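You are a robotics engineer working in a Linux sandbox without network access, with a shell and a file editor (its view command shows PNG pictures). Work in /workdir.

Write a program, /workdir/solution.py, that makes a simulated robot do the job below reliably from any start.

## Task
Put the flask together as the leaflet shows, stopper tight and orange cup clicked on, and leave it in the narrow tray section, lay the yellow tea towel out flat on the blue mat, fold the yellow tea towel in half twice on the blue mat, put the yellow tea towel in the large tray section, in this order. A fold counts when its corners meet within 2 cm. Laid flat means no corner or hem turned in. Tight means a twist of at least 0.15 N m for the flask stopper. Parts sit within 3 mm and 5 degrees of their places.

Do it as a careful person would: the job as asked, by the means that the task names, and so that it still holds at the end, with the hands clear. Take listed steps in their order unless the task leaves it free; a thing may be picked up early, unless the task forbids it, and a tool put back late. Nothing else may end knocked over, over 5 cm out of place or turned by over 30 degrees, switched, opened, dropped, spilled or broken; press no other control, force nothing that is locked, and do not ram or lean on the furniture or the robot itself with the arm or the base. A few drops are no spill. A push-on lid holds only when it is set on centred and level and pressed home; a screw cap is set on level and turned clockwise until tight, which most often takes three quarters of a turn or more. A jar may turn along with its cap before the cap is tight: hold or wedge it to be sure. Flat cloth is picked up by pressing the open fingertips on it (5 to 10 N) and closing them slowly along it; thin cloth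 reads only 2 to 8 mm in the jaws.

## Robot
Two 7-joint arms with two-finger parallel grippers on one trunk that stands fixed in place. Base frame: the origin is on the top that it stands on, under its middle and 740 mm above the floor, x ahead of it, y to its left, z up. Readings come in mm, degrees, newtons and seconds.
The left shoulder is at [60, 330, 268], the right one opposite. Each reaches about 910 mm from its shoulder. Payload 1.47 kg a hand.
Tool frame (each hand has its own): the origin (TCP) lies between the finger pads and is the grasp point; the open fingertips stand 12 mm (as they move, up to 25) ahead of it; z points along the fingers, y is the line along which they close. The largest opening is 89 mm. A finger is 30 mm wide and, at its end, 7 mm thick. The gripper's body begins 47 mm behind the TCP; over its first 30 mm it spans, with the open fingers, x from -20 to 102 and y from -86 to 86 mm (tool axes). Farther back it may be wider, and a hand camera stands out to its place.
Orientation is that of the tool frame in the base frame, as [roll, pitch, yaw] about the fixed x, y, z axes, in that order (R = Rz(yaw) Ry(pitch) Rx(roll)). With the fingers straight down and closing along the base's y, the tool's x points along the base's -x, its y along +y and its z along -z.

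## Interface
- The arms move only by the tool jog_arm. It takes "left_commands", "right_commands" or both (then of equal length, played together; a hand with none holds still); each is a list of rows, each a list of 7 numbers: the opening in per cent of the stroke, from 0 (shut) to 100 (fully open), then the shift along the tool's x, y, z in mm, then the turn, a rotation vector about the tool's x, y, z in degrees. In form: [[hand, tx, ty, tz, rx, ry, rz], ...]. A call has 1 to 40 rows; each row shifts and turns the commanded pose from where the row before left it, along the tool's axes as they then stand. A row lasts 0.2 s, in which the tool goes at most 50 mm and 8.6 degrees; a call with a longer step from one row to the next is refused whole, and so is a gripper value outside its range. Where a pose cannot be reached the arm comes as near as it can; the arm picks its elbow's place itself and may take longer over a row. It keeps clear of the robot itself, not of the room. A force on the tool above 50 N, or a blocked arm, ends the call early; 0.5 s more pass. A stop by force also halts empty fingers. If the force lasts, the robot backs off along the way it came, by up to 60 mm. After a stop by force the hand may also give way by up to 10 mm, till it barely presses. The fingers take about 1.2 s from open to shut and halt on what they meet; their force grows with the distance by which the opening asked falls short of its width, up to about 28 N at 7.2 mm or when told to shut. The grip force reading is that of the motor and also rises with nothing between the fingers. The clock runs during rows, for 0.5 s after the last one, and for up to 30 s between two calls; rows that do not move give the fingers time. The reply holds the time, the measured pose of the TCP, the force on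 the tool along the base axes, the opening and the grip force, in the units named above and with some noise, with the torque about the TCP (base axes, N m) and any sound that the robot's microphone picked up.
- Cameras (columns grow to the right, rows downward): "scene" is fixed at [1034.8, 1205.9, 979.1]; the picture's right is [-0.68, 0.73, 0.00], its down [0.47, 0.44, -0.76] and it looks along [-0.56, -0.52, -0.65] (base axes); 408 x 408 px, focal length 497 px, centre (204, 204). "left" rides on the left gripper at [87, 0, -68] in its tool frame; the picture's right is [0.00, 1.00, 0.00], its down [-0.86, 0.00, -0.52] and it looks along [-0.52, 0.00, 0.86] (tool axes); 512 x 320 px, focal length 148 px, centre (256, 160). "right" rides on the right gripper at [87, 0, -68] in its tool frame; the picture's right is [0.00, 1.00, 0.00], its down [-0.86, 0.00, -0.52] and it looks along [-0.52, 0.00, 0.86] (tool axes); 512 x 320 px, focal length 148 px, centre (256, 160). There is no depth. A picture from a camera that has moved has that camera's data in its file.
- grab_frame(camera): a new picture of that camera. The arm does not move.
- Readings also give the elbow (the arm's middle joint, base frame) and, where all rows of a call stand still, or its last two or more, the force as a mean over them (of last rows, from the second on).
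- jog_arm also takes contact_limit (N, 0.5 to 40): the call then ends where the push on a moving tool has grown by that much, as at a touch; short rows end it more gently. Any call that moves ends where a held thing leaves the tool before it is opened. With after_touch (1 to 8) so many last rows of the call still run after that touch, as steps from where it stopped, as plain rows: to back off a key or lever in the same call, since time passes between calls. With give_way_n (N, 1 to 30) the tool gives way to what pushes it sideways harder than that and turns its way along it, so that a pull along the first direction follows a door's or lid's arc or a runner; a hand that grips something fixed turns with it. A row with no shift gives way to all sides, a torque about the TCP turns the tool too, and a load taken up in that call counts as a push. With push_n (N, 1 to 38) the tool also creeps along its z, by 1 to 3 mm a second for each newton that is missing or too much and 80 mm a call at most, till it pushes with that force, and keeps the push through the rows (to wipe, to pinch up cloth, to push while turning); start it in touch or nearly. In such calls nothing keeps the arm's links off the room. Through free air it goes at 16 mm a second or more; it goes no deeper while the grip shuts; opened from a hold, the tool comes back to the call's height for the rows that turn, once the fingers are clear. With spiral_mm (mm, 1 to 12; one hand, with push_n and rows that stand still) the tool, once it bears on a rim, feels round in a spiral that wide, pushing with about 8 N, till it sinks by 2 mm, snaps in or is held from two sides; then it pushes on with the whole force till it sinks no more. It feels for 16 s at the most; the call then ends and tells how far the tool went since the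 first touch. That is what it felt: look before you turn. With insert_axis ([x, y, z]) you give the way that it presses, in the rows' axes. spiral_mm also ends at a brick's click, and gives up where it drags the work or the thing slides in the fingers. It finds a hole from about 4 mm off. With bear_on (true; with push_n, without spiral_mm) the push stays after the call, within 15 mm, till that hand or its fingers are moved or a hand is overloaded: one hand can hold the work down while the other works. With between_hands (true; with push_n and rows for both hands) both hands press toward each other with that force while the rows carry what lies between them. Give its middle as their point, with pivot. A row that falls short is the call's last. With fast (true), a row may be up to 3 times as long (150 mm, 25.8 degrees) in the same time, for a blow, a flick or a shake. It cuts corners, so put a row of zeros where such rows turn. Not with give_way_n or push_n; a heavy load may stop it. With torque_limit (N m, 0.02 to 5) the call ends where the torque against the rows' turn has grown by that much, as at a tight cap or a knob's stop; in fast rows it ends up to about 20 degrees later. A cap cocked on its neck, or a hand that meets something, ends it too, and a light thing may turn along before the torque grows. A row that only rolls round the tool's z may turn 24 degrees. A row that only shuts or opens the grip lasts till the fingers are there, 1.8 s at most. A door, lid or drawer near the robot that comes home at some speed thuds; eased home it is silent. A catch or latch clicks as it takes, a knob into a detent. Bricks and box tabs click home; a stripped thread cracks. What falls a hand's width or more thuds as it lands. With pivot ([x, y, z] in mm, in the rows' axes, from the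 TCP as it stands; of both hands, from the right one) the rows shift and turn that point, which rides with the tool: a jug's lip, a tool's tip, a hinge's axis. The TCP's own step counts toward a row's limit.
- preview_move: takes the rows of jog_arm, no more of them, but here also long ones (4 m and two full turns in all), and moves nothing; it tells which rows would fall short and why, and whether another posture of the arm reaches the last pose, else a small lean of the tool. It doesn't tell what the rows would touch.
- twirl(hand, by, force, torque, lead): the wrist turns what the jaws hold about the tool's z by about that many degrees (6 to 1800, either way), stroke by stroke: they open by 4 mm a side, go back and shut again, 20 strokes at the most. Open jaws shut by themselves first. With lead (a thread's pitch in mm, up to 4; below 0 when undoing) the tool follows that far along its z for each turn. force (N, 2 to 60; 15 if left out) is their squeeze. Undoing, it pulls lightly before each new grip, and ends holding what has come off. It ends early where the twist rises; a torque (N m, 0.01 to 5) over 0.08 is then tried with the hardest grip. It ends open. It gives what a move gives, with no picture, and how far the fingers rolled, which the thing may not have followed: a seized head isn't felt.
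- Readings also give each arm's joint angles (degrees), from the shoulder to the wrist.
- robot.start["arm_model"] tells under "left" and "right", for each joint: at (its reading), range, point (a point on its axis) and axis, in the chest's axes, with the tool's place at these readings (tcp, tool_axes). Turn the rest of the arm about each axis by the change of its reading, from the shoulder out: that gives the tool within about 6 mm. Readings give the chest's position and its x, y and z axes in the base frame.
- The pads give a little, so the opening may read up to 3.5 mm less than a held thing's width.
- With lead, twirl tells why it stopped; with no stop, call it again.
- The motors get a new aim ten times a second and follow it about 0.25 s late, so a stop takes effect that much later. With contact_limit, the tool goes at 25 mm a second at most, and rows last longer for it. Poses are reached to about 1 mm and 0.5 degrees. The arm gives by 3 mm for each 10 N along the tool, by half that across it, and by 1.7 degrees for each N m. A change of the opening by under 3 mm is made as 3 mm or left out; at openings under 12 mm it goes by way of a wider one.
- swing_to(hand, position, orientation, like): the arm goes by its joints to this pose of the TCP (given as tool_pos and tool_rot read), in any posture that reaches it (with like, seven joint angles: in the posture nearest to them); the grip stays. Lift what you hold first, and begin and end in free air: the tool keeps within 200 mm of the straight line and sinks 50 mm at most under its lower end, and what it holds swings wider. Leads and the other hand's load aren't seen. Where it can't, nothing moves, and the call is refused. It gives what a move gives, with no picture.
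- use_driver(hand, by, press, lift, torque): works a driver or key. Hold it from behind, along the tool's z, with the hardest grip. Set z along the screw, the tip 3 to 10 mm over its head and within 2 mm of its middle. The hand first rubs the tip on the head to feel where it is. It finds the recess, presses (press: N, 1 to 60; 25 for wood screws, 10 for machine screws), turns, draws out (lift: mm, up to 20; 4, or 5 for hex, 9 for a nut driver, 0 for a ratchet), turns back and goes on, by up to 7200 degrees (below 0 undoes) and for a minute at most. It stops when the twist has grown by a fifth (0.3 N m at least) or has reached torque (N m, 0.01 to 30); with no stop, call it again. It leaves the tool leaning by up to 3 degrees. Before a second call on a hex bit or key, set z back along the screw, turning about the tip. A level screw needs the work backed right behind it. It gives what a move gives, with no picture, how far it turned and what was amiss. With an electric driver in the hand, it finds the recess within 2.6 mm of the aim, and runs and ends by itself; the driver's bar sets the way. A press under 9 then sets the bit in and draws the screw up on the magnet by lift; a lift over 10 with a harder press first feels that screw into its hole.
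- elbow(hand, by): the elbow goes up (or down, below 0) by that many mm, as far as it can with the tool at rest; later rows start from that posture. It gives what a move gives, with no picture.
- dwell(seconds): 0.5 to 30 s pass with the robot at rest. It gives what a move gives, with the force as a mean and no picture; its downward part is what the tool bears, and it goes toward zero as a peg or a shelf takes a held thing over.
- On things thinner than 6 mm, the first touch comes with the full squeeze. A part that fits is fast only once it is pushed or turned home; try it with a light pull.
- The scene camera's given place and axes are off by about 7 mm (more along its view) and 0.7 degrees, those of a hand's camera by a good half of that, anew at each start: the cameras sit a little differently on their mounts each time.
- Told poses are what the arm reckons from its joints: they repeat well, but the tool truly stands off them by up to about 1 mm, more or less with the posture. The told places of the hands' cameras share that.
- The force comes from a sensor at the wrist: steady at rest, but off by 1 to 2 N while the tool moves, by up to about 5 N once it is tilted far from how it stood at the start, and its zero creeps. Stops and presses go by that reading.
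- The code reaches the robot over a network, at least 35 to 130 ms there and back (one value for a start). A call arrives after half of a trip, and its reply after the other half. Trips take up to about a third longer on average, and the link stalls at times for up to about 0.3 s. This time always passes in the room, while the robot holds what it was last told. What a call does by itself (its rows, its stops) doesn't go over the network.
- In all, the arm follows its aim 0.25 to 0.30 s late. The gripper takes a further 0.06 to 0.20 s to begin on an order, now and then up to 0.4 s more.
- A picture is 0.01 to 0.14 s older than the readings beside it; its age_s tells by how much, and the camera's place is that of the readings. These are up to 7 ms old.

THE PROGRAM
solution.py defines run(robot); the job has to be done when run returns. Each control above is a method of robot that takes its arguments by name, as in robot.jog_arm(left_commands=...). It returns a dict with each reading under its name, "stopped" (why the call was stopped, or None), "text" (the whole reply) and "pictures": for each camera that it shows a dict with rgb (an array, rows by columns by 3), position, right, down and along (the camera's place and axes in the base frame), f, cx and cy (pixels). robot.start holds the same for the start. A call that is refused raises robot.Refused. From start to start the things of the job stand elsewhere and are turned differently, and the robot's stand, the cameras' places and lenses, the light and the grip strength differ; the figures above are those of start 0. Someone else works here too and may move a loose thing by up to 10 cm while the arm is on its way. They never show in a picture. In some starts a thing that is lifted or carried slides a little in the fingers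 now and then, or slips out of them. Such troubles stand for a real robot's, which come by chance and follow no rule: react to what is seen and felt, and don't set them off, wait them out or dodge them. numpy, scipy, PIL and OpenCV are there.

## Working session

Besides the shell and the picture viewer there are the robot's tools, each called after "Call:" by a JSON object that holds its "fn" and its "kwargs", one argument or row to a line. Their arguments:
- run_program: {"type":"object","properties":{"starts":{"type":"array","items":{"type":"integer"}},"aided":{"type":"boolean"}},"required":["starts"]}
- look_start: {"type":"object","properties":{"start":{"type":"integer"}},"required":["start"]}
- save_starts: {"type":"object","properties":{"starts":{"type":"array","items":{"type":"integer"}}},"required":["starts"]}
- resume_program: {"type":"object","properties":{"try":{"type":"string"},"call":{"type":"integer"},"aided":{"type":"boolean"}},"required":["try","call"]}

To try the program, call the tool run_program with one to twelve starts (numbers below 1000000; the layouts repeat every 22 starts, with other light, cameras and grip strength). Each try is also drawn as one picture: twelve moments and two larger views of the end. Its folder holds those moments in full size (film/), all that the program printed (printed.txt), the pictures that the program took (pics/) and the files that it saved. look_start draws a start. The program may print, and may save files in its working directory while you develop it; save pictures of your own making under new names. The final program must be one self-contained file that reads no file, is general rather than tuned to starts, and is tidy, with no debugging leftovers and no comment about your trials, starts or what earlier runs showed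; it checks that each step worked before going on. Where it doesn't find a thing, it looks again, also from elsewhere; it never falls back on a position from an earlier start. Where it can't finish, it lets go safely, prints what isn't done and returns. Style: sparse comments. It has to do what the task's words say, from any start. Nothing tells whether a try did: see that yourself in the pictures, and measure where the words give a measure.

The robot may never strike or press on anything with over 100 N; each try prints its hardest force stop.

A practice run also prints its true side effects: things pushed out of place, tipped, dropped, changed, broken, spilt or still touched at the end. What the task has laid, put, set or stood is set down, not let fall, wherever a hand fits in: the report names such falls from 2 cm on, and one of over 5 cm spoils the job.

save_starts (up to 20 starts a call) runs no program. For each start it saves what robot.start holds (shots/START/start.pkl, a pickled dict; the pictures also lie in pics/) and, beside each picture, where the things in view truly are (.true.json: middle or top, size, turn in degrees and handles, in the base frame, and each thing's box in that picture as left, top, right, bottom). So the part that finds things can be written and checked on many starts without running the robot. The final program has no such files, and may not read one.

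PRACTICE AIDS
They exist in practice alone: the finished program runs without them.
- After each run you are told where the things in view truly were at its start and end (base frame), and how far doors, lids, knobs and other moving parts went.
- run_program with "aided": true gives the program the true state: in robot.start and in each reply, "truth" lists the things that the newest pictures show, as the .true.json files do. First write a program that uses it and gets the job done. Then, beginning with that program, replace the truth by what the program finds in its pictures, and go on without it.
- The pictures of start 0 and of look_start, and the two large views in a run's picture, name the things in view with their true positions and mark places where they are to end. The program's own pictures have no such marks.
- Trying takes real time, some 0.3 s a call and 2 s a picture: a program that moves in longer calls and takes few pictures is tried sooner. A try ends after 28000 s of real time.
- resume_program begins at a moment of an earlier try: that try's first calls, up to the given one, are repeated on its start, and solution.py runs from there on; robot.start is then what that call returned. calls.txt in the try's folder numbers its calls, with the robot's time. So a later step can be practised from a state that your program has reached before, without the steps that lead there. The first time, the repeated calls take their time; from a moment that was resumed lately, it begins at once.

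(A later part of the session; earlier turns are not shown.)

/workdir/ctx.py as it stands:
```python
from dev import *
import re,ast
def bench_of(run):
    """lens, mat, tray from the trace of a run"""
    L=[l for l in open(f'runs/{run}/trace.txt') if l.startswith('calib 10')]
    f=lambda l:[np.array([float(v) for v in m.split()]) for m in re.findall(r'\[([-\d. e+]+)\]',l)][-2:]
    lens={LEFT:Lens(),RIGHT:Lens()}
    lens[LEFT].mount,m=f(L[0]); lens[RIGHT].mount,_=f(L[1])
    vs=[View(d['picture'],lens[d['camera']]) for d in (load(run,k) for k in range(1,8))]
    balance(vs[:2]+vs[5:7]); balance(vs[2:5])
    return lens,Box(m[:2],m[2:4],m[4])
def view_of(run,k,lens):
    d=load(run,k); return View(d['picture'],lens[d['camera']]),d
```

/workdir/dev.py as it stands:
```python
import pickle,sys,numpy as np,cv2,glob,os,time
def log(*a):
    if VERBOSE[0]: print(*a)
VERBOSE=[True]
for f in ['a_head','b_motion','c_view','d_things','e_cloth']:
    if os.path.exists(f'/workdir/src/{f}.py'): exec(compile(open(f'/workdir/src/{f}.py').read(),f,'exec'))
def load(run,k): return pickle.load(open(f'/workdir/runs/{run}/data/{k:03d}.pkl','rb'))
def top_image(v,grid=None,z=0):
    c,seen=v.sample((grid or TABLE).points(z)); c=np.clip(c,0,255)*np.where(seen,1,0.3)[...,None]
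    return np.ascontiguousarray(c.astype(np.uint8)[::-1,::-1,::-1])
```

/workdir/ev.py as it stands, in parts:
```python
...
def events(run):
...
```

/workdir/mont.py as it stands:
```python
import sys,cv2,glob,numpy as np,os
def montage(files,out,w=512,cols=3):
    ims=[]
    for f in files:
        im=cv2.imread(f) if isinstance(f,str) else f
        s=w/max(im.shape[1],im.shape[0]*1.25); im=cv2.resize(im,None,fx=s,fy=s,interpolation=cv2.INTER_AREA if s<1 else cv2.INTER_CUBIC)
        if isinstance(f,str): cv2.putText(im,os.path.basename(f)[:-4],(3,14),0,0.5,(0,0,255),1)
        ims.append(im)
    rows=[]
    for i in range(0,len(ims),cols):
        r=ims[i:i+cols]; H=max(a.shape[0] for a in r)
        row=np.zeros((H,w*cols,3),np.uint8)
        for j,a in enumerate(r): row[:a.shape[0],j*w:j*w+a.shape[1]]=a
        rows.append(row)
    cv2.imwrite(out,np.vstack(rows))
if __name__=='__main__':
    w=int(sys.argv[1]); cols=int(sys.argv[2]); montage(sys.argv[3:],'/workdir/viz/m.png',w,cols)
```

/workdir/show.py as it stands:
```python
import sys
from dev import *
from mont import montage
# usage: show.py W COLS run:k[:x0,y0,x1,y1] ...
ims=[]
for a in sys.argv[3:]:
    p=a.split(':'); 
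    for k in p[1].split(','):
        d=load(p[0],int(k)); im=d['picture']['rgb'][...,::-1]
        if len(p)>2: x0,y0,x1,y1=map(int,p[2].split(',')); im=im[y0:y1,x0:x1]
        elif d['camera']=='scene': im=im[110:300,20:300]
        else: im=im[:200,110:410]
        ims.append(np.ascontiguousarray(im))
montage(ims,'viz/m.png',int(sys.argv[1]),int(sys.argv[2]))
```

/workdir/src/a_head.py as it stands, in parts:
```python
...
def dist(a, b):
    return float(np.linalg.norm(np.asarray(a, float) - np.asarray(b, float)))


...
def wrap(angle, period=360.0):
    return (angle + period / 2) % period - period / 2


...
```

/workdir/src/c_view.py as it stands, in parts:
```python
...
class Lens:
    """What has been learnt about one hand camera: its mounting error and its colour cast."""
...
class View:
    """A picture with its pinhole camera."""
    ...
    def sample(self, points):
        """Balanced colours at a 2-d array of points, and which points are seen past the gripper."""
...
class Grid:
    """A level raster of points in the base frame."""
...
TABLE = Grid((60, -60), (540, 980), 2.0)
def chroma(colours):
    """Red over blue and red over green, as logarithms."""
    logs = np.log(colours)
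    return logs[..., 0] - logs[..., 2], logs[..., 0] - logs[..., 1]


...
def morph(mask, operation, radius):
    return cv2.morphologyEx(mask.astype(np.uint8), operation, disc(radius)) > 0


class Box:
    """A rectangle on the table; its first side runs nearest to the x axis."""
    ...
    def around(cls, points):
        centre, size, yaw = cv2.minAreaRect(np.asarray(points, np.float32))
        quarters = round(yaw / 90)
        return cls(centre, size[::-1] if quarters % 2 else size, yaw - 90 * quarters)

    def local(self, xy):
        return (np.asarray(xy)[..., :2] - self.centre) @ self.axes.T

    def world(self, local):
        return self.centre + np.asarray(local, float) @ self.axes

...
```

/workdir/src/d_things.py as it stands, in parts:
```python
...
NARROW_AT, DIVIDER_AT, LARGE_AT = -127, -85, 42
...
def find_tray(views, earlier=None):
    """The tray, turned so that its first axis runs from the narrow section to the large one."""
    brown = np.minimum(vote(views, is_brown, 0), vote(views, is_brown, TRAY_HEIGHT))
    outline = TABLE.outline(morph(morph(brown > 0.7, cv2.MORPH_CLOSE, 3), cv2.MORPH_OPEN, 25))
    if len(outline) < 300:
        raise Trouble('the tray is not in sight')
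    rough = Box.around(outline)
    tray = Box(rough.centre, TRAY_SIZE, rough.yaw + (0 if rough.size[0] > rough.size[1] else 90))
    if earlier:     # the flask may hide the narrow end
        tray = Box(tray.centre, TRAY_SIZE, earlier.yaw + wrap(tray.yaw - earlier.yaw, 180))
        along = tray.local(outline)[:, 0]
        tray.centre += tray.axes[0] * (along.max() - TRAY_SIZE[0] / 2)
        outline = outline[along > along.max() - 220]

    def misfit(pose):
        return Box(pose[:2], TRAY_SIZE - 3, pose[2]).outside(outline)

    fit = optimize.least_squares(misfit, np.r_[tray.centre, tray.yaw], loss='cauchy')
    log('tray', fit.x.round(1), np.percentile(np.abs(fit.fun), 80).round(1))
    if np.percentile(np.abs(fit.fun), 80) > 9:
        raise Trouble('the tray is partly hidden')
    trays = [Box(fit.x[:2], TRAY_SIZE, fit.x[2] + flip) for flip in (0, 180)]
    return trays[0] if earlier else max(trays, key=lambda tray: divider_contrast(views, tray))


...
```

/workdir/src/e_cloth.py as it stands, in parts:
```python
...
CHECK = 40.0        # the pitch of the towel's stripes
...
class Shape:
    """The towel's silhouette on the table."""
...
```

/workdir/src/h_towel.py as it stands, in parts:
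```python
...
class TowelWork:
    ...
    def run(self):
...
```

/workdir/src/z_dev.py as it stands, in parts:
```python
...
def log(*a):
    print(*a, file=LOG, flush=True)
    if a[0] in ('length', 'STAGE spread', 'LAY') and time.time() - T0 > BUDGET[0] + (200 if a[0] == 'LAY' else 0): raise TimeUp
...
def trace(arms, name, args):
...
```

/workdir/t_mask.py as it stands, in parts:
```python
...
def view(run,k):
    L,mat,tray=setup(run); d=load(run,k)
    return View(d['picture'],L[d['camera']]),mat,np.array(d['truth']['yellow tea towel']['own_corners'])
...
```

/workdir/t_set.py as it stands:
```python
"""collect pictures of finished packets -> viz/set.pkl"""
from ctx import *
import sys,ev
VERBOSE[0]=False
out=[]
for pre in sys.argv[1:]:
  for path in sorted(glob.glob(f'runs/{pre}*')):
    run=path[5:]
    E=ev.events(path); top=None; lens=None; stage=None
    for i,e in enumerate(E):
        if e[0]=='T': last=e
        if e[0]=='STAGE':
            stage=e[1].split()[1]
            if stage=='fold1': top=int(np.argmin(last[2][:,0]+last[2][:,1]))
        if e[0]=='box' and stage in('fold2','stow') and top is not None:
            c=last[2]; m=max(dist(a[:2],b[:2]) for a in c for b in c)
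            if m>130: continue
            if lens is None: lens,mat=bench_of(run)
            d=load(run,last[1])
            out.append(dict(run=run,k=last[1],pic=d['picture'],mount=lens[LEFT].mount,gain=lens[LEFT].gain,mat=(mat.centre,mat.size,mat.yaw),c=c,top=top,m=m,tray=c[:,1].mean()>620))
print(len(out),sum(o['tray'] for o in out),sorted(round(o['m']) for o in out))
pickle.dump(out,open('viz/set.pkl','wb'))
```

```bash
cd /workdir && grep -h "note stripes" runs/056*/trace.txt | sort -k5 | awk '{print $3,$4,$5,$6,$7}' | tr '\n' ';'; sed -i "s/stage in('fold2','stow')/stage in('fold2','stow','relay') and e[1].count('[')==2/; s/if m>130: continue/pass/" t_set.py; python3 t_set.py 056
```

```text
[ 7. 10.5] c2@17 ;[ 8. 24.2] c1@19 ;[ 6.2 10.4] c2@17 ;[ 7.7 11. ] c2@18;[ 8.8 11.4] c2@18 ;[ 7.5 11.5] c2@12 ;[ 7.9 22.3] c1@17 ;[ 6.4 23.1] c1@15 ;[ 2.2 24.1] c1@16 ;[ 8.2 24.1] c1@21 ;[20.1 22. ] c1@5 ;[28.7 21.7] c0@4  ;[24.9 22.5] c0@5  ;[28.5 23.1] c0@5  ;[29.7 22.9] c0@5  ;[25.7 23.4] c0@6  ;[21.3 22.9] c1@12  ;[19.9 21.9] c1@3  ;[17.3 23.8] c1@5  ;[19.1 23.3] c1@5  ;[22. 11.4] c2@10  ;[30.6 10.5] c3@12  ;[19.1 11.1] c3@15  ;[19.2 11.2] c3@18  ;[20.5 11.9] c3@19  ;[20.7 12.1] c3@19  ;[20.1 11.7] c3@21  ;[30.6 11.3] c3@25  ;[31.1 11.6] c3@25  ;96 8 [6, 7, 7, 8, 9, 9, 11, 12, 13, 14, 14, 14, 14, 14, 14, 14, 15, 15, 15, 15, 15, 16, 16, 16, 16, 16, 17, 17, 17, 17, 18, 18, 18, 18, 18, 19, 19, 19, 20, 20, 20, 20, 21, 21, 21, 21, 21, 21, 21, 21, 21, 21, 21, 23, 23, 23, 26, 27, 27, 27, 27, 28, 28, 28, 28, 29, 29, 30, 30, 30, 30, 30, 30, 31, 32, 32, 32, 34, 35, 35, 35, 37, 45, 53, 58, 64, 90, 102, 160, 160, 174, 175, 211, 211, 218, 224]
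```

```bash
cd /workdir && grep -B9 "note stripes" runs/056_start6[1358]/trace.txt | grep -E "PIC|stripes|TOWEL" | cut -c10-150 | head -24
```

```text
start61/trace.txt-  PIC 36 left call 267
start61/trace.txt-   TOWEL [[452, 119, 2], [157, 120, 2], [158, 553, 2], [451, 555, 2]] 1.0 12.0 d [295, 524, 433, 436, 525, 293]
start61/trace.txt-  PIC 37 left call 269
start61/trace.txt-   TOWEL [[452, 119, 2], [157, 120, 2], [158, 553, 2], [451, 555, 2]] 1.0 12.0 d [295, 524, 433, 436, 525, 293]
start61/trace.txt:note stripes [19.1 23.3] c1@5
start61/trace.txt-  PIC 53 left call 455
start61/trace.txt-   TOWEL [[444, 562, 14], [157, 553, 2], [171, 118, 11], [464, 135, 2]] 1.0 14.0 d [287, 521, 435, 427, 519, 293]
start61/trace.txt-  PIC 54 left call 457
start61/trace.txt-   TOWEL [[444, 562, 14], [157, 553, 2], [171, 118, 11], [464, 135, 2]] 1.0 14.0 d [287, 521, 435, 427, 519, 293]
start61/trace.txt:note stripes [22.  11.4] c2@10
start63/trace.txt-  PIC 32 left call 261
start63/trace.txt-   TOWEL [[449, 78, 2], [181, 75, 2], [160, 499, 12], [435, 511, 9]] 0.97 17.0 d [268, 511, 425, 433, 505, 275]
start63/trace.txt-  PIC 33 left call 263
start63/trace.txt-   TOWEL [[449, 78, 2], [181, 75, 2], [160, 499, 12], [435, 511, 9]] 0.97 17.0 d [268, 511, 425, 433, 505, 275]
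start63/trace.txt:note stripes [ 6.4 23.1] c1@15
start63/trace.txt-  PIC 52 left call 449
start63/trace.txt-   TOWEL [[152, 506, 6], [425, 524, 2], [447, 90, 8], [166, 85, 20]] 0.97 20.0 d [274, 510, 435, 421, 510, 281]
start63/trace.txt-  PIC 53 left call 451
start63/trace.txt-   TOWEL [[152, 506, 6], [425, 524, 2], [447, 90, 8], [166, 85, 20]] 0.97 20.0 d [274, 510, 435, 421, 510, 281]
start63/trace.txt:note stripes [30.6 10.5] c3@12
start63/trace.txt-  PIC 72 left call 638
start63/trace.txt-   TOWEL [[431, 64, 13], [165, 85, 2], [153, 490, 9], [430, 486, 20]] 0.94 24.0 d [267, 509, 405, 422, 481, 277]
start63/trace.txt-  PIC 73 left call 640
start63/trace.txt-   TOWEL [[431, 64, 13], [165, 85, 2], [153, 490, 9], [430, 486, 20]] 0.94 24.0 d [267, 509, 405, 422, 481, 277]
```

```bash
cd /workdir && python3 show.py 750 2 056_start63:32,33,52,72:110,0,410,170; for r in runs/056*; do grep -B12 FLAT $r/trace.txt | grep -E "TOWEL" | awk -v r=${r: -2} 'NR%2==0{print r,$0}' | cut -c1-140; done
```

```text
59    TOWEL [[158, 552, 3], [440, 537, 24], [437, 109, 5], [169, 124, 2]] 0.97 24.0 d [282, 524, 428, 428, 494, 268]
59    TOWEL [[162, 123, 2], [449, 139, 2], [437, 568, 4], [153, 543, 13]] 0.95 13.0 d [287, 523, 429, 420, 501, 285]
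59    TOWEL [[162, 123, 2], [449, 139, 2], [437, 568, 4], [153, 543, 13]] 0.95 13.0 d [287, 523, 429, 420, 501, 285]
60    TOWEL [[159, 546, 2], [446, 536, 18], [436, 106, 2], [152, 126, 2]] 0.99 18.0 d [287, 520, 430, 420, 505, 285]
60    TOWEL [[453, 118, 10], [163, 122, 16], [162, 550, 8], [449, 547, 2]] 0.96 16.0 d [290, 521, 428, 429, 512, 287]
60    TOWEL [[453, 118, 10], [163, 122, 16], [162, 550, 8], [449, 547, 2]] 0.96 16.0 d [290, 521, 428, 429, 512, 287]
61    TOWEL [[452, 119, 2], [157, 120, 2], [158, 553, 2], [451, 555, 2]] 1.0 12.0 d [295, 524, 433, 436, 525, 293]
61    TOWEL [[444, 562, 14], [157, 553, 2], [171, 118, 11], [464, 135, 2]] 1.0 14.0 d [287, 521, 435, 427, 519, 293]
61    TOWEL [[444, 562, 14], [157, 553, 2], [171, 118, 11], [464, 135, 2]] 1.0 14.0 d [287, 521, 435, 427, 519, 293]
62    TOWEL [[157, 117, 2], [449, 119, 13], [450, 550, 4], [156, 550, 2]] 1.0 13.0 d [292, 523, 431, 433, 521, 294]
62    TOWEL [[443, 134, 14], [184, 123, 4], [133, 543, 9], [412, 563, 20]] 0.95 20.0 d [259, 513, 423, 430, 496, 280]
62    TOWEL [[443, 134, 14], [184, 123, 4], [133, 543, 9], [412, 563, 20]] 0.95 20.0 d [259, 513, 423, 430, 496, 280]
62    TOWEL [[166, 118, 4], [456, 130, 7], [448, 562, 2], [170, 537, 2]] 0.98 13.0 d [290, 526, 432, 419, 497, 279]
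63    TOWEL [[449, 78, 2], [181, 75, 2], [160, 499, 12], [435, 511, 9]] 0.97 17.0 d [268, 511, 425, 433, 505, 275]
63    TOWEL [[152, 506, 6], [425, 524, 2], [447, 90, 8], [166, 85, 20]] 0.97 20.0 d [274, 510, 435, 421, 510, 281]
63    TOWEL [[152, 506, 6], [425, 524, 2], [447, 90, 8], [166, 85, 20]] 0.97 20.0 d [274, 510, 435, 421, 510, 281]
63    TOWEL [[431, 64, 13], [165, 85, 2], [153, 490, 9], [430, 486, 20]] 0.94 24.0 d [267, 509, 405, 422, 481, 277]
64    TOWEL [[446, 124, 14], [157, 118, 2], [159, 553, 2], [445, 546, 12]] 0.99 14.0 d [289, 516, 435, 422, 516, 286]
65    TOWEL [[466, 128, 2], [170, 119, 7], [153, 552, 2], [449, 565, 2]] 0.99 8.0 d [296, 527, 433, 437, 526, 296]
65    TOWEL [[441, 118, 2], [172, 120, 2], [166, 548, 2], [433, 553, 13]] 0.97 17.0 d [269, 510, 428, 435, 506, 267]
65    TOWEL [[441, 118, 2], [172, 120, 2], [166, 548, 2], [433, 553, 13]] 0.97 17.0 d [269, 510, 428, 435, 506, 267]
66    TOWEL [[438, 110, 2], [168, 123, 2], [157, 553, 7], [450, 547, 8]] 0.98 17.0 d [270, 525, 430, 437, 509, 293]
66    TOWEL [[156, 553, 6], [449, 545, 2], [432, 110, 2], [167, 126, 2]] 0.97 17.0 d [293, 522, 435, 427, 505, 265]
66    TOWEL [[156, 553, 6], [449, 545, 2], [432, 110, 2], [167, 126, 2]] 0.97 17.0 d [293, 522, 435, 427, 505, 265]
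67    TOWEL [[449, 485, 5], [160, 497, 2], [144, 71, 2], [423, 52, 7]] 0.97 16.0 d [289, 514, 426, 434, 517, 280]
67    TOWEL [[144, 74, 3], [436, 73, 2], [436, 509, 8], [154, 497, 16]] 0.96 16.0 d [292, 524, 436, 423, 509, 282]
67    TOWEL [[144, 74, 3], [436, 73, 2], [436, 509, 8], [154, 497, 16]] 0.96 16.0 d [292, 524, 436, 423, 509, 282]
67    TOWEL [[434, 500, 2], [166, 495, 2], [160, 63, 2], [416, 69, 19]] 0.96 19.0 d [268, 516, 432, 431, 494, 256]
68    TOWEL [[454, 125, 10], [162, 119, 4], [158, 554, 2], [453, 555, 2]] 1.0 10.0 d [292, 521, 435, 430, 524, 295]
```

View /workdir/viz/m.png

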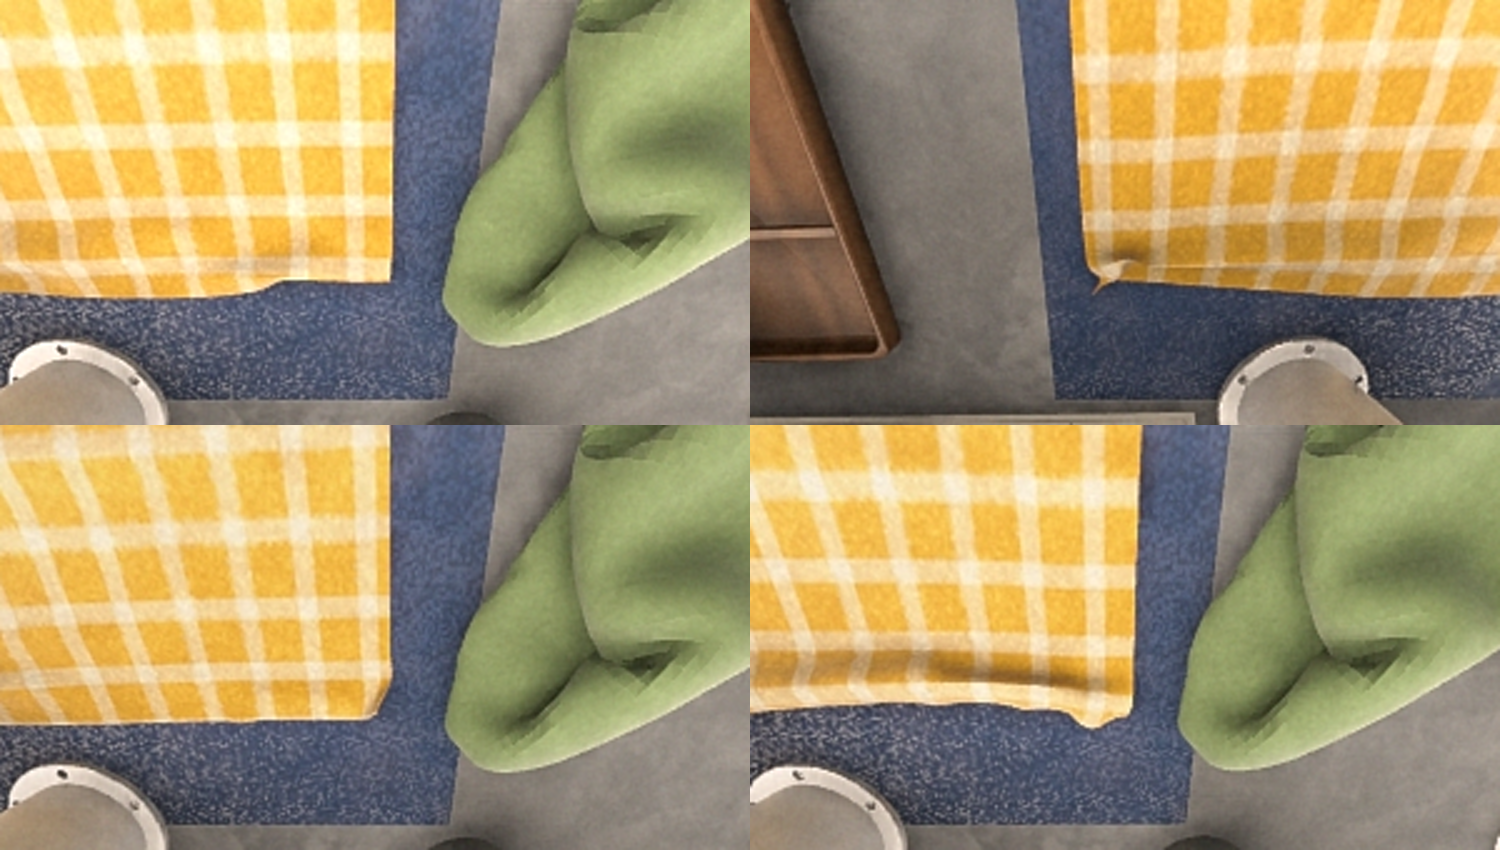

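```bash
cd /workdir; cat > t_sheet.py <<'E'
from dev import *
CORNERS=list(product((-1,1),repeat=2))
class Sheet:
    def __init__(self, views, box, z):
        grid = Grid(-box.size / 2 - 15, box.size / 2 + 15, 1.0)
        points = np.dstack([box.world(grid.xy), grid.points(z)[..., 2]])
        away = [np.linalg.norm((points - view.told_origin)[..., :2], axis=-1) + 1e3 * ~view.sample(points)[1] for view in views]
        colours = np.choose(np.argmin(away, axis=0)[..., None], [view.sample(points)[0] for view in views])
        red = colours[..., 0] / np.median(colours[..., 0])
        warm = chroma(colours)[0]
        mask = morph((red > 0.7) & (warm > 0.05), cv2.MORPH_OPEN, 3)
        self.colours=colours
        outline = grid.outline(mask)
        mask = ndimage.binary_fill_holes(mask)
        self.mask=mask
        self.box = Box.around(box.world(outline))
        inner = np.abs(grid.xy - grid.xy[mask].mean(0)) < self.box.size / 2 - 18
        self.spans = [mask.sum(0)[inner[0, :, 1]], mask.sum(1)[inner[:, 0, 0]]]
        waves = (warm - warm[mask].mean())[..., None] * np.exp(2j * np.pi * grid.xy / CHECK) * mask[..., None]
        whole = waves.sum((0, 1)) / mask.sum()
        near = ndimage.uniform_filter(waves, (40, 40, 1))
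        full = ndimage.uniform_filter(mask * 1.0, 40) > 0.93
        self.slip = np.where(full[...,None], np.abs(np.angle(near / whole)) * CHECK / 2 / np.pi, 0)
        self.weak = np.where(full[...,None], np.abs(near) / np.abs(whole), 1)
        self.agree = np.where(full[...,None], (near/whole).real, 1)
if __name__=='__main__':
  S=pickle.load(open('viz/set.pkl','rb'))
  for o in sorted(S,key=lambda o:o['m']):
    if o['m']>100: continue
    lens=Lens(); lens.mount,lens.gain=o['mount'],o['gain']
    v=View(o['pic'],lens); mat=Box(*o['mat']); z=13 if o['tray'] else 8
    sh=Shape(v,mat,z); s=Sheet([v],sh.box,z)
    a,b=s.spans[::-1] if o['tray'] else s.spans
    print('%s %3d %s m%3d | w %3d %3d l %3d %3d | slip %4.1f weak %.2f agree %5.2f'%(o['run'][-2:],o['k'],'T' if o['tray'] else 'M',o['m'],a.min(),a.max(),b.min(),b.max(),s.slip.max(),s.weak.min(),s.agree.min()))
E
python3 t_sheet.py
```

```text
67  61 M m  6 | w 146 153 l 219 223 | slip  9.9 weak 0.40 agree  0.01
62  58 M m  7 | w 138 153 l 196 223 | slip  8.3 weak 0.30 agree  0.26
67  60 M m  7 | w 146 153 l 218 223 | slip 10.5 weak 0.36 agree -0.04
65  49 M m  8 | w 134 150 l 190 219 | slip 20.0 weak 0.01 agree -0.69
65  45 M m  8 | w 140 151 l 215 218 | slip  4.6 weak 0.48 agree  0.47
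65  46 M m  8 | w 141 151 l 215 218 | slip  4.4 weak 0.48 agree  0.47
60  50 M m 11 | w 138 154 l 211 229 | slip 19.9 weak 0.00 agree -0.73
59  74 M m 12 | w 140 151 l 206 217 | slip  6.0 weak 0.60 agree  0.39
60  49 M m 13 | w 141 154 l 211 227 | slip 20.0 weak 0.02 agree -0.76
62 106 M m 13 | w 136 159 l 193 221 | slip  9.1 weak 0.30 agree  0.16
66  64 M m 13 | w 145 155 l 207 233 | slip 19.9 weak 0.00 agree -1.07
59  46 M m 14 | w 135 152 l 216 220 | slip 20.0 weak 0.02 agree -1.67
59  45 M m 14 | w 133 151 l 215 220 | slip 20.0 weak 0.03 agree -1.69
59  75 M m 14 | w 143 151 l 208 217 | slip  6.4 weak 0.59 agree  0.49
63  79 M m 14 | w 139 150 l 208 218 | slip  5.6 weak 0.59 agree  0.48
63  80 M m 14 | w 137 150 l 209 218 | slip  5.3 weak 0.60 agree  0.49
62  50 M m 15 | w 146 150 l 218 223 | slip  5.7 weak 0.50 agree  0.46
62  51 M m 15 | w 145 150 l 217 223 | slip  4.8 weak 0.57 agree  0.55
59  71 M m 15 | w 144 150 l 213 219 | slip  5.3 weak 0.45 agree  0.40
63  87 M m 15 | w 103 153 l 186 210 | slip 20.0 weak 0.04 agree -1.23
60  53 M m 15 | w 147 157 l 210 222 | slip  8.4 weak 0.51 agree  0.20
63  60 M m 15 | w 142 154 l 208 221 | slip  5.8 weak 0.55 agree  0.51
62 107 M m 15 | w 139 159 l 198 222 | slip  7.4 weak 0.30 agree  0.25
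67  82 M m 16 | w 135 150 l 214 228 | slip  7.4 weak 0.68 agree  0.45
63  83 M m 16 | w 140 154 l 203 210 | slip  6.4 weak 0.57 agree  0.53
63  84 M m 16 | w 138 153 l 203 208 | slip  6.2 weak 0.65 agree  0.60
60  54 M m 17 | w 146 156 l 210 226 | slip  8.4 weak 0.55 agree  0.21
62  59 M m 17 | w 144 153 l 208 225 | slip  7.8 weak 0.38 agree  0.26
62  62 M m 17 | w 143 153 l 207 224 | slip  8.0 weak 0.32 agree  0.25
66  63 M m 17 | w 145 155 l 205 233 | slip 20.0 weak 0.01 agree -1.11
66  67 M m 17 | w 140 158 l 206 224 | slip 20.0 weak 0.02 agree -1.37
68  48 M m 18 | w 145 153 l 197 214 | slip  8.0 weak 0.61 agree  0.43
68  51 M m 18 | w 145 153 l 197 214 | slip  8.2 weak 0.66 agree  0.38
66  68 M m 18 | w 140 158 l 205 229 | slip 19.8 weak 0.02 agree -1.17
68  44 M m 18 | w 147 152 l 211 216 | slip  5.1 weak 0.51 agree  0.51
62  55 M m 19 | w 139 158 l 198 216 | slip  6.8 weak 0.30 agree  0.29
68  39 M m 19 | w 146 152 l 215 217 | slip  4.0 weak 0.45 agree  0.36
68  40 M m 19 | w 145 152 l 215 217 | slip  4.0 weak 0.46 agree  0.38
68  43 M m 19 | w 147 152 l 210 217 | slip  5.1 weak 0.55 agree  0.54
63  59 M m 19 | w 143 153 l 207 225 | slip  6.4 weak 0.63 agree  0.45
62 110 M m 20 | w 145 157 l 198 226 | slip  7.3 weak 0.44 agree  0.44
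62  54 M m 20 | w 138 158 l 198 216 | slip  6.8 weak 0.30 agree  0.29
66  72 M m 20 | w 141 156 l 199 218 | slip 20.0 weak 0.03 agree -1.57
66  75 M m 20 | w 141 157 l 198 219 | slip 20.0 weak 0.03 agree -1.53
61  61 M m 21 | w 145 153 l 219 222 | slip  6.5 weak 0.40 agree  0.28
63  40 M m 21 | w 122 148 l 158 223 | slip 20.0 weak 0.03 agree -2.89
59  70 M m 21 | w 142 150 l 211 219 | slip  5.7 weak 0.28 agree  0.25
62 111 M m 21 | w 148 157 l 204 225 | slip  7.8 weak 0.47 agree  0.41
62 114 M m 21 | w 147 156 l 204 226 | slip  7.1 weak 0.46 agree  0.46
62 102 M m 21 | w 128 154 l 196 227 | slip  6.0 weak 0.34 agree  0.30
62 103 M m 21 | w 134 155 l 198 227 | slip  6.1 weak 0.59 agree  0.50
68  47 M m 21 | w 142 154 l 199 214 | slip  6.4 weak 0.55 agree  0.44
63  39 M m 21 | w 122 148 l 154 222 | slip 20.0 weak 0.01 agree -2.95
65  72 M m 22 | w 124 154 l 135 229 | slip 20.0 weak 0.00 agree -1.26
65  73 M m 22 | w 114 153 l 135 230 | slip 20.0 weak 0.03 agree -1.26
60  57 M m 23 | w 149 162 l 196 221 | slip  9.6 weak 0.48 agree  0.07
61  60 M m 26 | w 145 153 l 218 222 | slip  7.7 weak 0.45 agree  0.17
63  44 M m 26 | w 124 152 l 170 224 | slip 20.0 weak 0.02 agree -2.29
66  40 M m 26 | w 146 153 l 215 230 | slip 20.0 weak 0.02 agree -1.85
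64  58 M m 27 | w 140 156 l 227 236 | slip 19.8 weak 0.02 agree -0.47
64  59 M m 27 | w 140 156 l 227 236 | slip 19.9 weak 0.02 agree -0.36
63  88 M m 27 | w 108 152 l 176 213 | slip  9.0 weak 0.46 agree  0.19
66  39 M m 27 | w 146 153 l 214 230 | slip 20.0 weak 0.00 agree -1.86
60  58 M m 28 | w 149 160 l 202 220 | slip  5.9 weak 0.69 agree  0.57
67  64 M m 28 | w 148 155 l 218 224 | slip  5.7 weak 0.28 agree  0.28
65  77 M m 29 | w 128 155 l 136 234 | slip 20.0 weak 0.02 agree -2.89
66  71 M m 29 | w 142 156 l 198 217 | slip 20.0 weak 0.03 agree -1.53
60  81 M m 29 | w 144 153 l 211 230 | slip 20.0 weak 0.02 agree -3.23
65  50 M m 29 | w 132 151 l 202 220 | slip  9.5 weak 0.20 agree  0.05
65  76 M m 29 | w 134 155 l 210 231 | slip 20.0 weak 0.01 agree -2.24
67  65 M m 29 | w 147 155 l 217 224 | slip  5.4 weak 0.36 agree  0.35
67  40 M m 30 | w 147 165 l 216 231 | slip  6.2 weak 0.63 agree  0.39
67  41 M m 30 | w 147 165 l 218 231 | slip  6.3 weak 0.62 agree  0.36
68  54 T m 31 | w 148 175 l 124 231 | slip 20.0 weak 0.00 agree -1.24
60  80 M m 31 | w 144 153 l 211 231 | slip 20.0 weak 0.02 agree -3.23
68  55 T m 32 | w 149 180 l 170 230 | slip 20.0 weak 0.01 agree -1.63
59  50 M m 32 | w 134 153 l 209 220 | slip 20.0 weak 0.02 agree -1.43
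63  64 M m 33 | w 146 155 l 210 221 | slip  6.4 weak 0.62 agree  0.50
62  83 M m 35 | w 126 155 l 189 236 | slip 20.0 weak 0.01 agree -1.09
62  84 M m 35 | w 125 155 l 190 236 | slip 20.0 weak 0.02 agree -1.04
63  63 M m 35 | w 130 155 l 188 221 | slip  6.0 weak 0.52 agree  0.42
63  43 M m 36 | w  98 155 l 143 215 | slip 20.0 weak 0.03 agree -1.94
59  49 M m 45 | w  98 153 l 196 219 | slip 20.0 weak 0.01 agree -1.60
67  81 M m 53 | w 141 152 l 214 228 | slip 19.8 weak 0.01 agree -0.20
66  78 T m 58 | w 109 173 l 197 221 | slip 19.9 weak 0.01 agree -0.97
66  79 T m 64 | w 119 175 l 202 225 | slip 20.0 weak 0.02 agree -1.21
59  78 M m 90 | w  89 155 l 178 214 | slip 19.9 weak 0.02 agree -1.83
```

```bash
cd /workdir && cat > t_sheet2.py <<'E'
from t_sheet import *
from mont import montage
S=pickle.load(open('viz/set.pkl','rb')); ims=[]
want=[tuple(map(int,a.split(':'))) for a in sys.argv[1:]]
for r,k in want:
    o=[o for o in S if int(o['run'].split('start')[1])==r and o['k']==k][0]
    lens=Lens(); lens.mount,lens.gain=o['mount'],o['gain']
    v=View(o['pic'],lens); mat=Box(*o['mat']); z=13 if o['tray'] else 8
    sh=Shape(v,mat,z)
    g=Grid((-100,-140),(100,140),0.7)
    b=sh.box if not o['tray'] else Box(sh.box.centre,sh.box.size[::-1],sh.box.yaw-90)
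    im=np.clip(v.sample(np.dstack([b.world(g.xy),g.points(z)[...,2]]))[0],0,255).astype(np.uint8)[...,::-1].copy()
    for i,c in enumerate(o['c']):
        p=(b.local(c[:2])-g.low)/g.cell
        cv2.circle(im,(int(p[1]),int(p[0])),3,(0,0,255) if i==o['top'] else (0,0,0),-1)
    im=np.ascontiguousarray(im[::-1,::-1]); cv2.putText(im,'%d:%d m%d'%(r,k,o['m']),(200,20),0,0.6,(255,255,255),2)
    ims.append(im)
montage(ims,'viz/m.png',400,4)
E
python3 t_sheet2.py 59:45 66:64 60:50 63:87 65:49 65:46 67:61 62:58 67:65 63:64 67:41 60:58
```

```text
(no output)
```

View /workdir/viz/m.png

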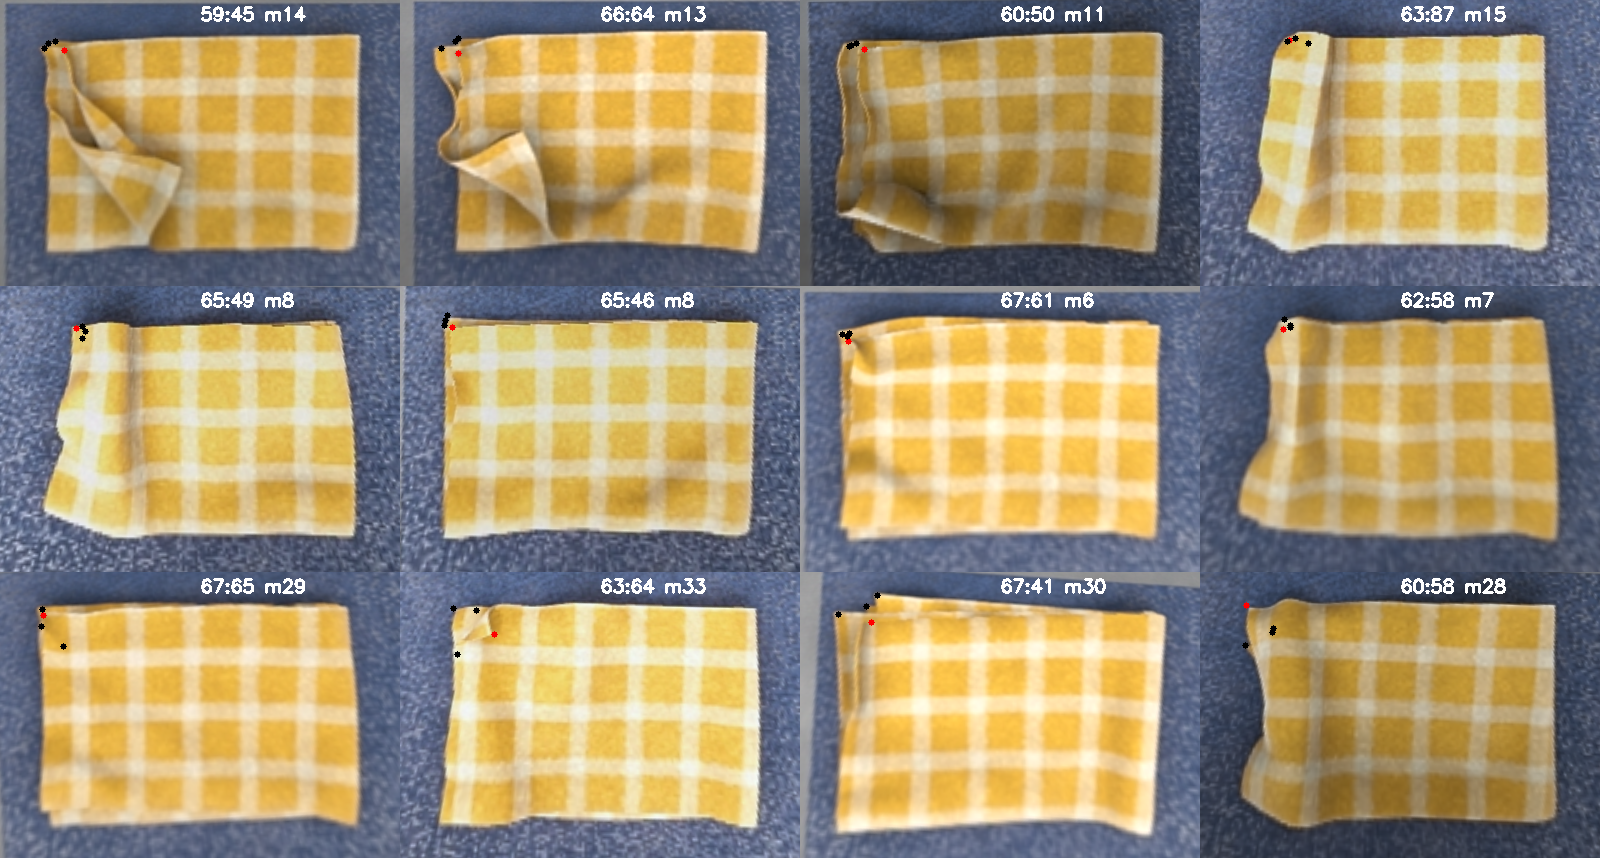

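```bash
cd /workdir && python3 - <<'E'
s=open('t_sheet.py').read()
s=s.replace("if __name__=='__main__':","""        logs = cv2.GaussianBlur(np.log(colours), (0, 0), 1.2)
        dx, dy = np.gradient(logs, axis=(0, 1))
        inside = morph(mask, cv2.MORPH_ERODE, 6)
        self.slant = np.abs(ndimage.gaussian_filter((dx * dy).sum(2) * inside, 6)) / (dx * dx + dy * dy).sum(2)[inside].mean()
if __name__=='__main__':""").replace("agree %5.2f'","agree %5.2f slant %.2f'").replace("s.agree.min()))","s.agree.min(),s.slant.max()))")
open('t_sheet.py','w').write(s)
E
python3 t_sheet.py | awk '{print $1":"$2, $3, $(NF-14), $(NF-2), $NF}' | sort -k5 -n | awk '{printf "%s m%s a%s s%s | ", $1,$3,$4,$5}'
```

```text
59:75 mw a0.49 s0.25 | 68:48 mw a0.43 s0.26 | 62:51 mw a0.55 s0.27 | 67:65 mw a0.35 s0.27 | 60:53 mw a0.20 s0.28 | 68:51 mw a0.38 s0.28 | 60:58 mw a0.57 s0.29 | 67:64 mw a0.28 s0.29 | 59:74 mw a0.39 s0.30 | 62:103 mw a0.50 s0.30 | 68:44 mw a0.51 s0.30 | 63:64 mw a0.50 s0.34 | 65:50 mw a0.05 s0.34 | 67:40 mw a0.39 s0.34 | 67:41 mw a0.36 s0.34 | 68:43 mw a0.54 s0.34 | 68:47 mw a0.44 s0.34 | 62:50 mw a0.46 s0.35 | 63:60 mw a0.51 s0.35 | 63:63 mw a0.42 s0.35 | 63:79 mw a0.48 s0.35 | 65:45 mw a0.47 s0.35 | 60:57 mw a0.07 s0.36 | 62:59 mw a0.26 s0.36 | 63:80 mw a0.49 s0.36 | 65:46 mw a0.47 s0.36 | 62:111 mw a0.41 s0.37 | 67:82 mw a0.45 s0.37 | 68:54 mw a-1.24 s0.37 | 60:54 mw a0.21 s0.38 | 62:102 mw a0.30 s0.38 | 62:114 mw a0.46 s0.38 | 62:55 mw a0.29 s0.38 | 65:49 mw a-0.69 s0.38 | 62:62 mw a0.25 s0.39 | 68:40 mw a0.38 s0.39 | 62:54 mw a0.29 s0.40 | 62:110 mw a0.44 s0.41 | 63:84 mw a0.60 s0.41 | 64:59 mw a-0.36 s0.41 | 62:58 mw a0.26 s0.42 | 64:58 mw a-0.47 s0.42 | 61:61 mw a0.28 s0.45 | 63:83 mw a0.53 s0.45 | 59:71 mw a0.40 s0.46 | 59:70 mw a0.25 s0.47 | 62:107 mw a0.25 s0.48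 | 61:60 mw a0.17 s0.49 | 68:39 mw a0.36 s0.49 | 63:87 mw a-1.23 s0.50 | 63:88 mw a0.19 s0.50 | 62:106 mw a0.16 s0.51 | 67:61 mw a0.01 s0.52 | 68:55 mw a-1.63 s0.53 | 63:59 mw a0.45 s0.57 | 67:60 mw a-0.04 s0.61 | 65:73 mw a-1.26 s0.83 | 66:68 mw a-1.17 s1.00 | 66:67 mw a-1.37 s1.02 | 66:63 mw a-1.11 s1.06 | 66:64 mw a-1.07 s1.06 | 66:71 mw a-1.53 s1.06 | 66:72 mw a-1.57 s1.07 | 66:40 mw a-1.85 s1.11 | 66:39 mw a-1.86 s1.12 | 66:75 mw a-1.53 s1.13 | 63:40 mw a-2.89 s1.15 | 60:50 mw a-0.73 s1.16 | 67:81 mw a-0.20 s1.16 | 63:39 mw a-2.95 s1.17 | 59:78 mw a-1.83 s1.20 | 63:43 mw a-1.94 s1.25 | 66:78 mw a-0.97 s1.27 | 65:77 mw a-2.89 s1.29 | 65:76 mw a-2.24 s1.30 | 60:49 mw a-0.76 s1.34 | 60:81 mw a-3.23 s1.38 | 62:84 mw a-1.04 s1.42 | 60:80 mw a-3.23 s1.43 | 66:79 mw a-1.21 s1.57 | 62:83 mw a-1.09 s1.61 | 59:49 mw a-1.60 s1.73 | 59:45 mw a-1.69 s2.06 | 59:46 mw a-1.67 s2.11 | 63:44 mw a-2.29 s2.17 | 59:50 mw a-1.43 s2.84 | 65:72 mw a-1.26 s2.86 | 
```

```bash
cd /workdir && cat > t_flat.py <<'E'
from t_sheet import *
from ctx import *
import ev
VERBOSE[0]=False
for path in sorted(glob.glob('runs/056*')):
    E=ev.events(path); run=path[5:]; lens=None; T=[]
    for i,e in enumerate(E):
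        if e[0]=='T': T.append(e)
        if e[0]=='note' and 'hems' in e[1]:
            if lens is None: lens,mat=bench_of(run)
            vs=[view_of(run,t[1],lens)[0] for t in T[-3:]]
            sh=Shape(vs[0],mat); s=Sheet(vs,sh.box,3); a,b=s.spans
            c=T[-1][2]; d=[dist(c[i,:2],c[j,:2]) for i,j in((0,1),(2,3),(1,2),(3,0),(0,2),(1,3))]
            print(run[-2:],T[-3][1],'open %.2f'%T[-1][3],'true',[round(x) for x in d],'| w %d %d %d l %d %d %d slant %.2f'%(a.min(),np.median(a),a.max(),b.min(),np.median(b),b.max(),s.slant.max()),E[i+1][0]=='FLAT')
E
python3 t_flat.py
```

```text
57 44 open 0.95 true [278, 255, 424, 419, 526, 470] | w 253 284 290 l 401 439 445 slant 0.61 False
57 57 open 0.97 true [286, 235, 428, 412, 513, 474] | w 249 288 294 l 385 435 440 slant 0.80 False
57 60 open 0.98 true [287, 256, 429, 428, 513, 500] | w 248 290 295 l 376 437 444 slant 0.56 False
59 34 open 0.97 true [267, 268, 415, 428, 524, 474] | w 276 287 291 l 421 435 439 slant 0.34 False
59 37 open 0.97 true [282, 268, 428, 428, 524, 494] | w 280 288 292 l 430 436 439 slant 0.29 True
59 62 open 0.95 true [287, 285, 429, 420, 523, 501] | w 284 287 292 l 424 433 437 slant 0.30 True
60 38 open 0.98 true [279, 285, 424, 420, 520, 495] | w 282 293 296 l 434 436 441 slant 0.36 False
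60 41 open 0.99 true [287, 285, 430, 420, 520, 505] | w 281 293 296 l 434 436 441 slant 0.38 True
60 72 open 0.96 true [290, 287, 428, 429, 521, 512] | w 284 291 297 l 429 433 438 slant 0.31 True
61 35 open 1.00 true [295, 293, 433, 436, 524, 525] | w 288 294 298 l 434 438 444 slant 0.51 True
61 52 open 1.00 true [287, 293, 435, 427, 521, 519] | w 291 295 300 l 437 439 442 slant 0.37 True
62 42 open 1.00 true [292, 294, 431, 433, 523, 521] | w 287 293 296 l 434 437 445 slant 0.34 True
62 75 open 0.95 true [259, 280, 423, 430, 513, 496] | w 267 283 290 l 433 435 442 slant 0.31 True
62 94 open 0.98 true [290, 279, 432, 419, 526, 497] | w 285 293 295 l 428 434 440 slant 0.48 True
63 31 open 0.97 true [268, 275, 425, 433, 511, 505] | w 271 287 296 l 419 435 440 slant 0.47 True
63 51 open 0.97 true [274, 281, 435, 421, 510, 510] | w 247 289 294 l 317 436 442 slant 0.64 True
63 71 open 0.94 true [267, 277, 405, 422, 509, 481] | w 265 277 289 l 414 431 436 slant 0.77 True
64 50 open 0.99 true [289, 286, 435, 422, 516, 516] | w 292 295 298 l 435 437 439 slant 0.33 True
65 37 open 0.99 true [296, 296, 433, 437, 527, 526] | w 285 294 297 l 432 434 442 slant 0.41 True
65 64 open 0.97 true [269, 267, 428, 435, 510, 506] | w 253 283 286 l 415 435 444 slant 0.58 True
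66 31 open 0.98 true [270, 293, 430, 437, 525, 509] | w 283 287 295 l 431 437 444 slant 0.34 True
66 47 open 0.99 true [292, 267, 436, 412, 524, 491] | w 277 291 297 l 428 436 440 slant 0.28 False
66 50 open 0.99 true [292, 268, 436, 411, 524, 490] | w 277 292 297 l 427 436 440 slant 0.27 False
66 55 open 0.97 true [293, 265, 435, 427, 522, 505] | w 281 286 292 l 431 435 444 slant 0.30 True
67 32 open 0.97 true [289, 280, 426, 434, 514, 517] | w 280 287 292 l 432 436 442 slant 0.34 True
67 52 open 0.96 true [292, 282, 436, 423, 524, 509] | w 281 286 291 l 430 434 441 slant 0.49 True
67 70 open 0.96 true [268, 250, 432, 423, 516, 483] | w 277 286 290 l 431 437 441 slant 0.54 False
67 73 open 0.96 true [268, 256, 432, 431, 516, 494] | w 280 287 289 l 435 437 443 slant 0.34 True
68 31 open 1.00 true [292, 295, 435, 430, 521, 524] | w 260 294 297 l 387 434 438 slant 0.61 True
```

```bash
cd /workdir && for r in runs/056*; do python3 - $r <<'E'
import sys,re
last=None; out=[]
for l in open(sys.argv[1]+'/trace.txt'):
    m=re.match(r'\s+\[(\d+)\|([\d.]+)\|(\d+)\]',l)
    if m: last=m
    if l.startswith('STAGE') and last: out.append('%s %d/%d'%(l.split()[1][:5],float(last[2]),int(last[3])))
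print(sys.argv[1][-2:],', '.join(out[:6]),'end',last and (last[2],last[3]))
E
done; python3 show.py 500 3 056_start58:1,2,6,7:0,0,512,320
```

```text
57 sprea 389/587 end ('1662.4', '3959')
58  end ('27.3', '31')
59 sprea 372/569, fold1 701/1430, fold2 741/1534, relay 783/1623, sprea 825/1744, fold1 1254/3064 end ('1413.7', '3473')
60 sprea 374/602, fold1 830/1876, fold2 865/1962, relay 909/2074, relay 950/2198, sprea 990/2311 end ('1597.5', '4086')
61 sprea 393/582, fold1 575/1069, fold2 616/1165, sprea 663/1266, fold1 974/2119, fold2 1016/2223 end ('2279.5', '4274')
62 sprea 451/661, fold1 627/1119, fold2 667/1203, relay 716/1307, relay 758/1410, stow 800/1528 end ('1858.7', '4388')
63 sprea 370/576, fold1 559/1096, fold2 597/1189, relay 642/1272, sprea 683/1392, fold1 939/2172 end ('1492.2', '3709')
64 sprea 501/764, fold1 679/1239, fold2 718/1333, sprea 758/1429 end ('1602.3', '3952')
65 sprea 374/551, fold1 550/1004, fold2 590/1101, relay 632/1183, sprea 672/1287, fold1 1229/2894 end ('1510.0', '3719')
66 sprea 376/538, fold1 546/999, fold2 586/1095, sprea 627/1182, fold1 1009/2282, fold2 1049/2383 end ('1568.3', '3774')
67 sprea 385/558, fold1 607/1183, fold2 647/1271, sprea 690/1363, fold1 1124/2552, fold2 1164/2649 end ('1557.2', '3564')
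68 sprea 383/556, fold1 556/1017, fold2 596/1114, relay 640/1208, relay 681/1312, stow 727/1467 end ('8050.4', '8066')
```

View /workdir/viz/m.png

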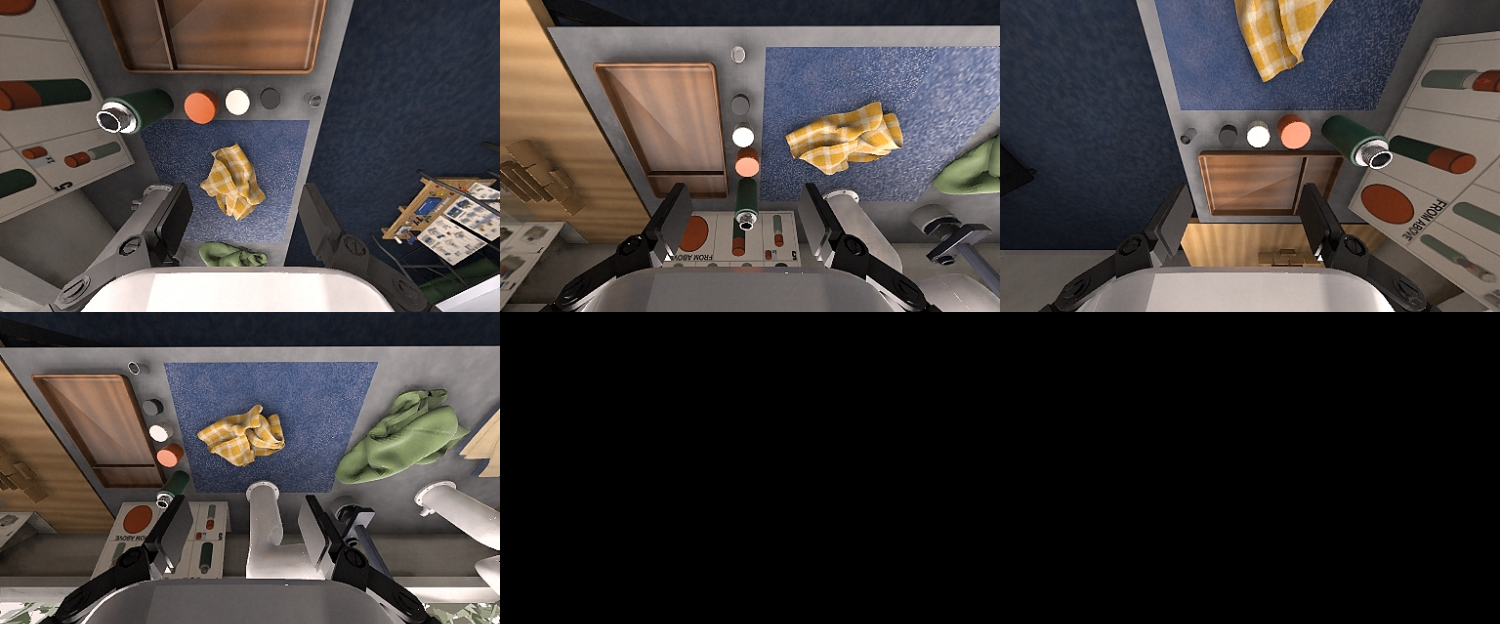

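```bash
cd /workdir && python3 - <<'E'
p='src/d_things.py'; s=open(p).read()
s=s.replace('''    outline = TABLE.outline(morph(morph(brown > 0.7, cv2.MORPH_CLOSE, 3), cv2.MORPH_OPEN, 25))
''','''    mask = ndimage.binary_fill_holes(morph(morph(brown > 0.7, cv2.MORPH_OPEN, 1), cv2.MORPH_CLOSE, 6))
    outline = TABLE.outline(morph(mask, cv2.MORPH_OPEN, 25))
''')
open(p,'w').write(s)
E
cat > t_tray3.py <<'E'
from ctx import *
VERBOSE[0]=False
import re
res=[]
import dev
for path in sorted(sum([glob.glob(f'runs/{a}*') for a in ('035','045','047','052','056')],[])):
    run=path[5:]
    try: lens,mat=bench_of(run)
    except Exception as e: print(run,'no',e); continue
    ds=[load(run,k) for k in (1,2,6,7)]
    vs=[View(d['picture'],lens[LEFT]) for d in ds]
    t=ds[-1]['truth']['picnic tray']; n=ds[-1]['truth']['narrow tray section']
    try:
        tr=find_tray(vs); e=dist(tr.centre,t['centre'][:2]); 
        res.append(e)
        if e>3.5 or dist(tr.world((NARROW_AT,0)),(n.get('centre') or n['top'])[:2])>8: print(run,(tr.centre-t['centre'][:2]).round(1),round(wrap(tr.yaw-t['yaw']+90),1))
    except Trouble as e: print(run,e)
print(len(res),np.percentile(res,[50,90,100]).round(1))
E
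python3 t_tray3.py
```

```text
035_start13 [-2.5  3.7] 0.3
035_start20 [-3.4  1.7] 0.8
045_start28 [3.1 1.7] -0.2
047_start39 [3.4 1.5] -1.0
57 [1.7 3.2 4.5]
```

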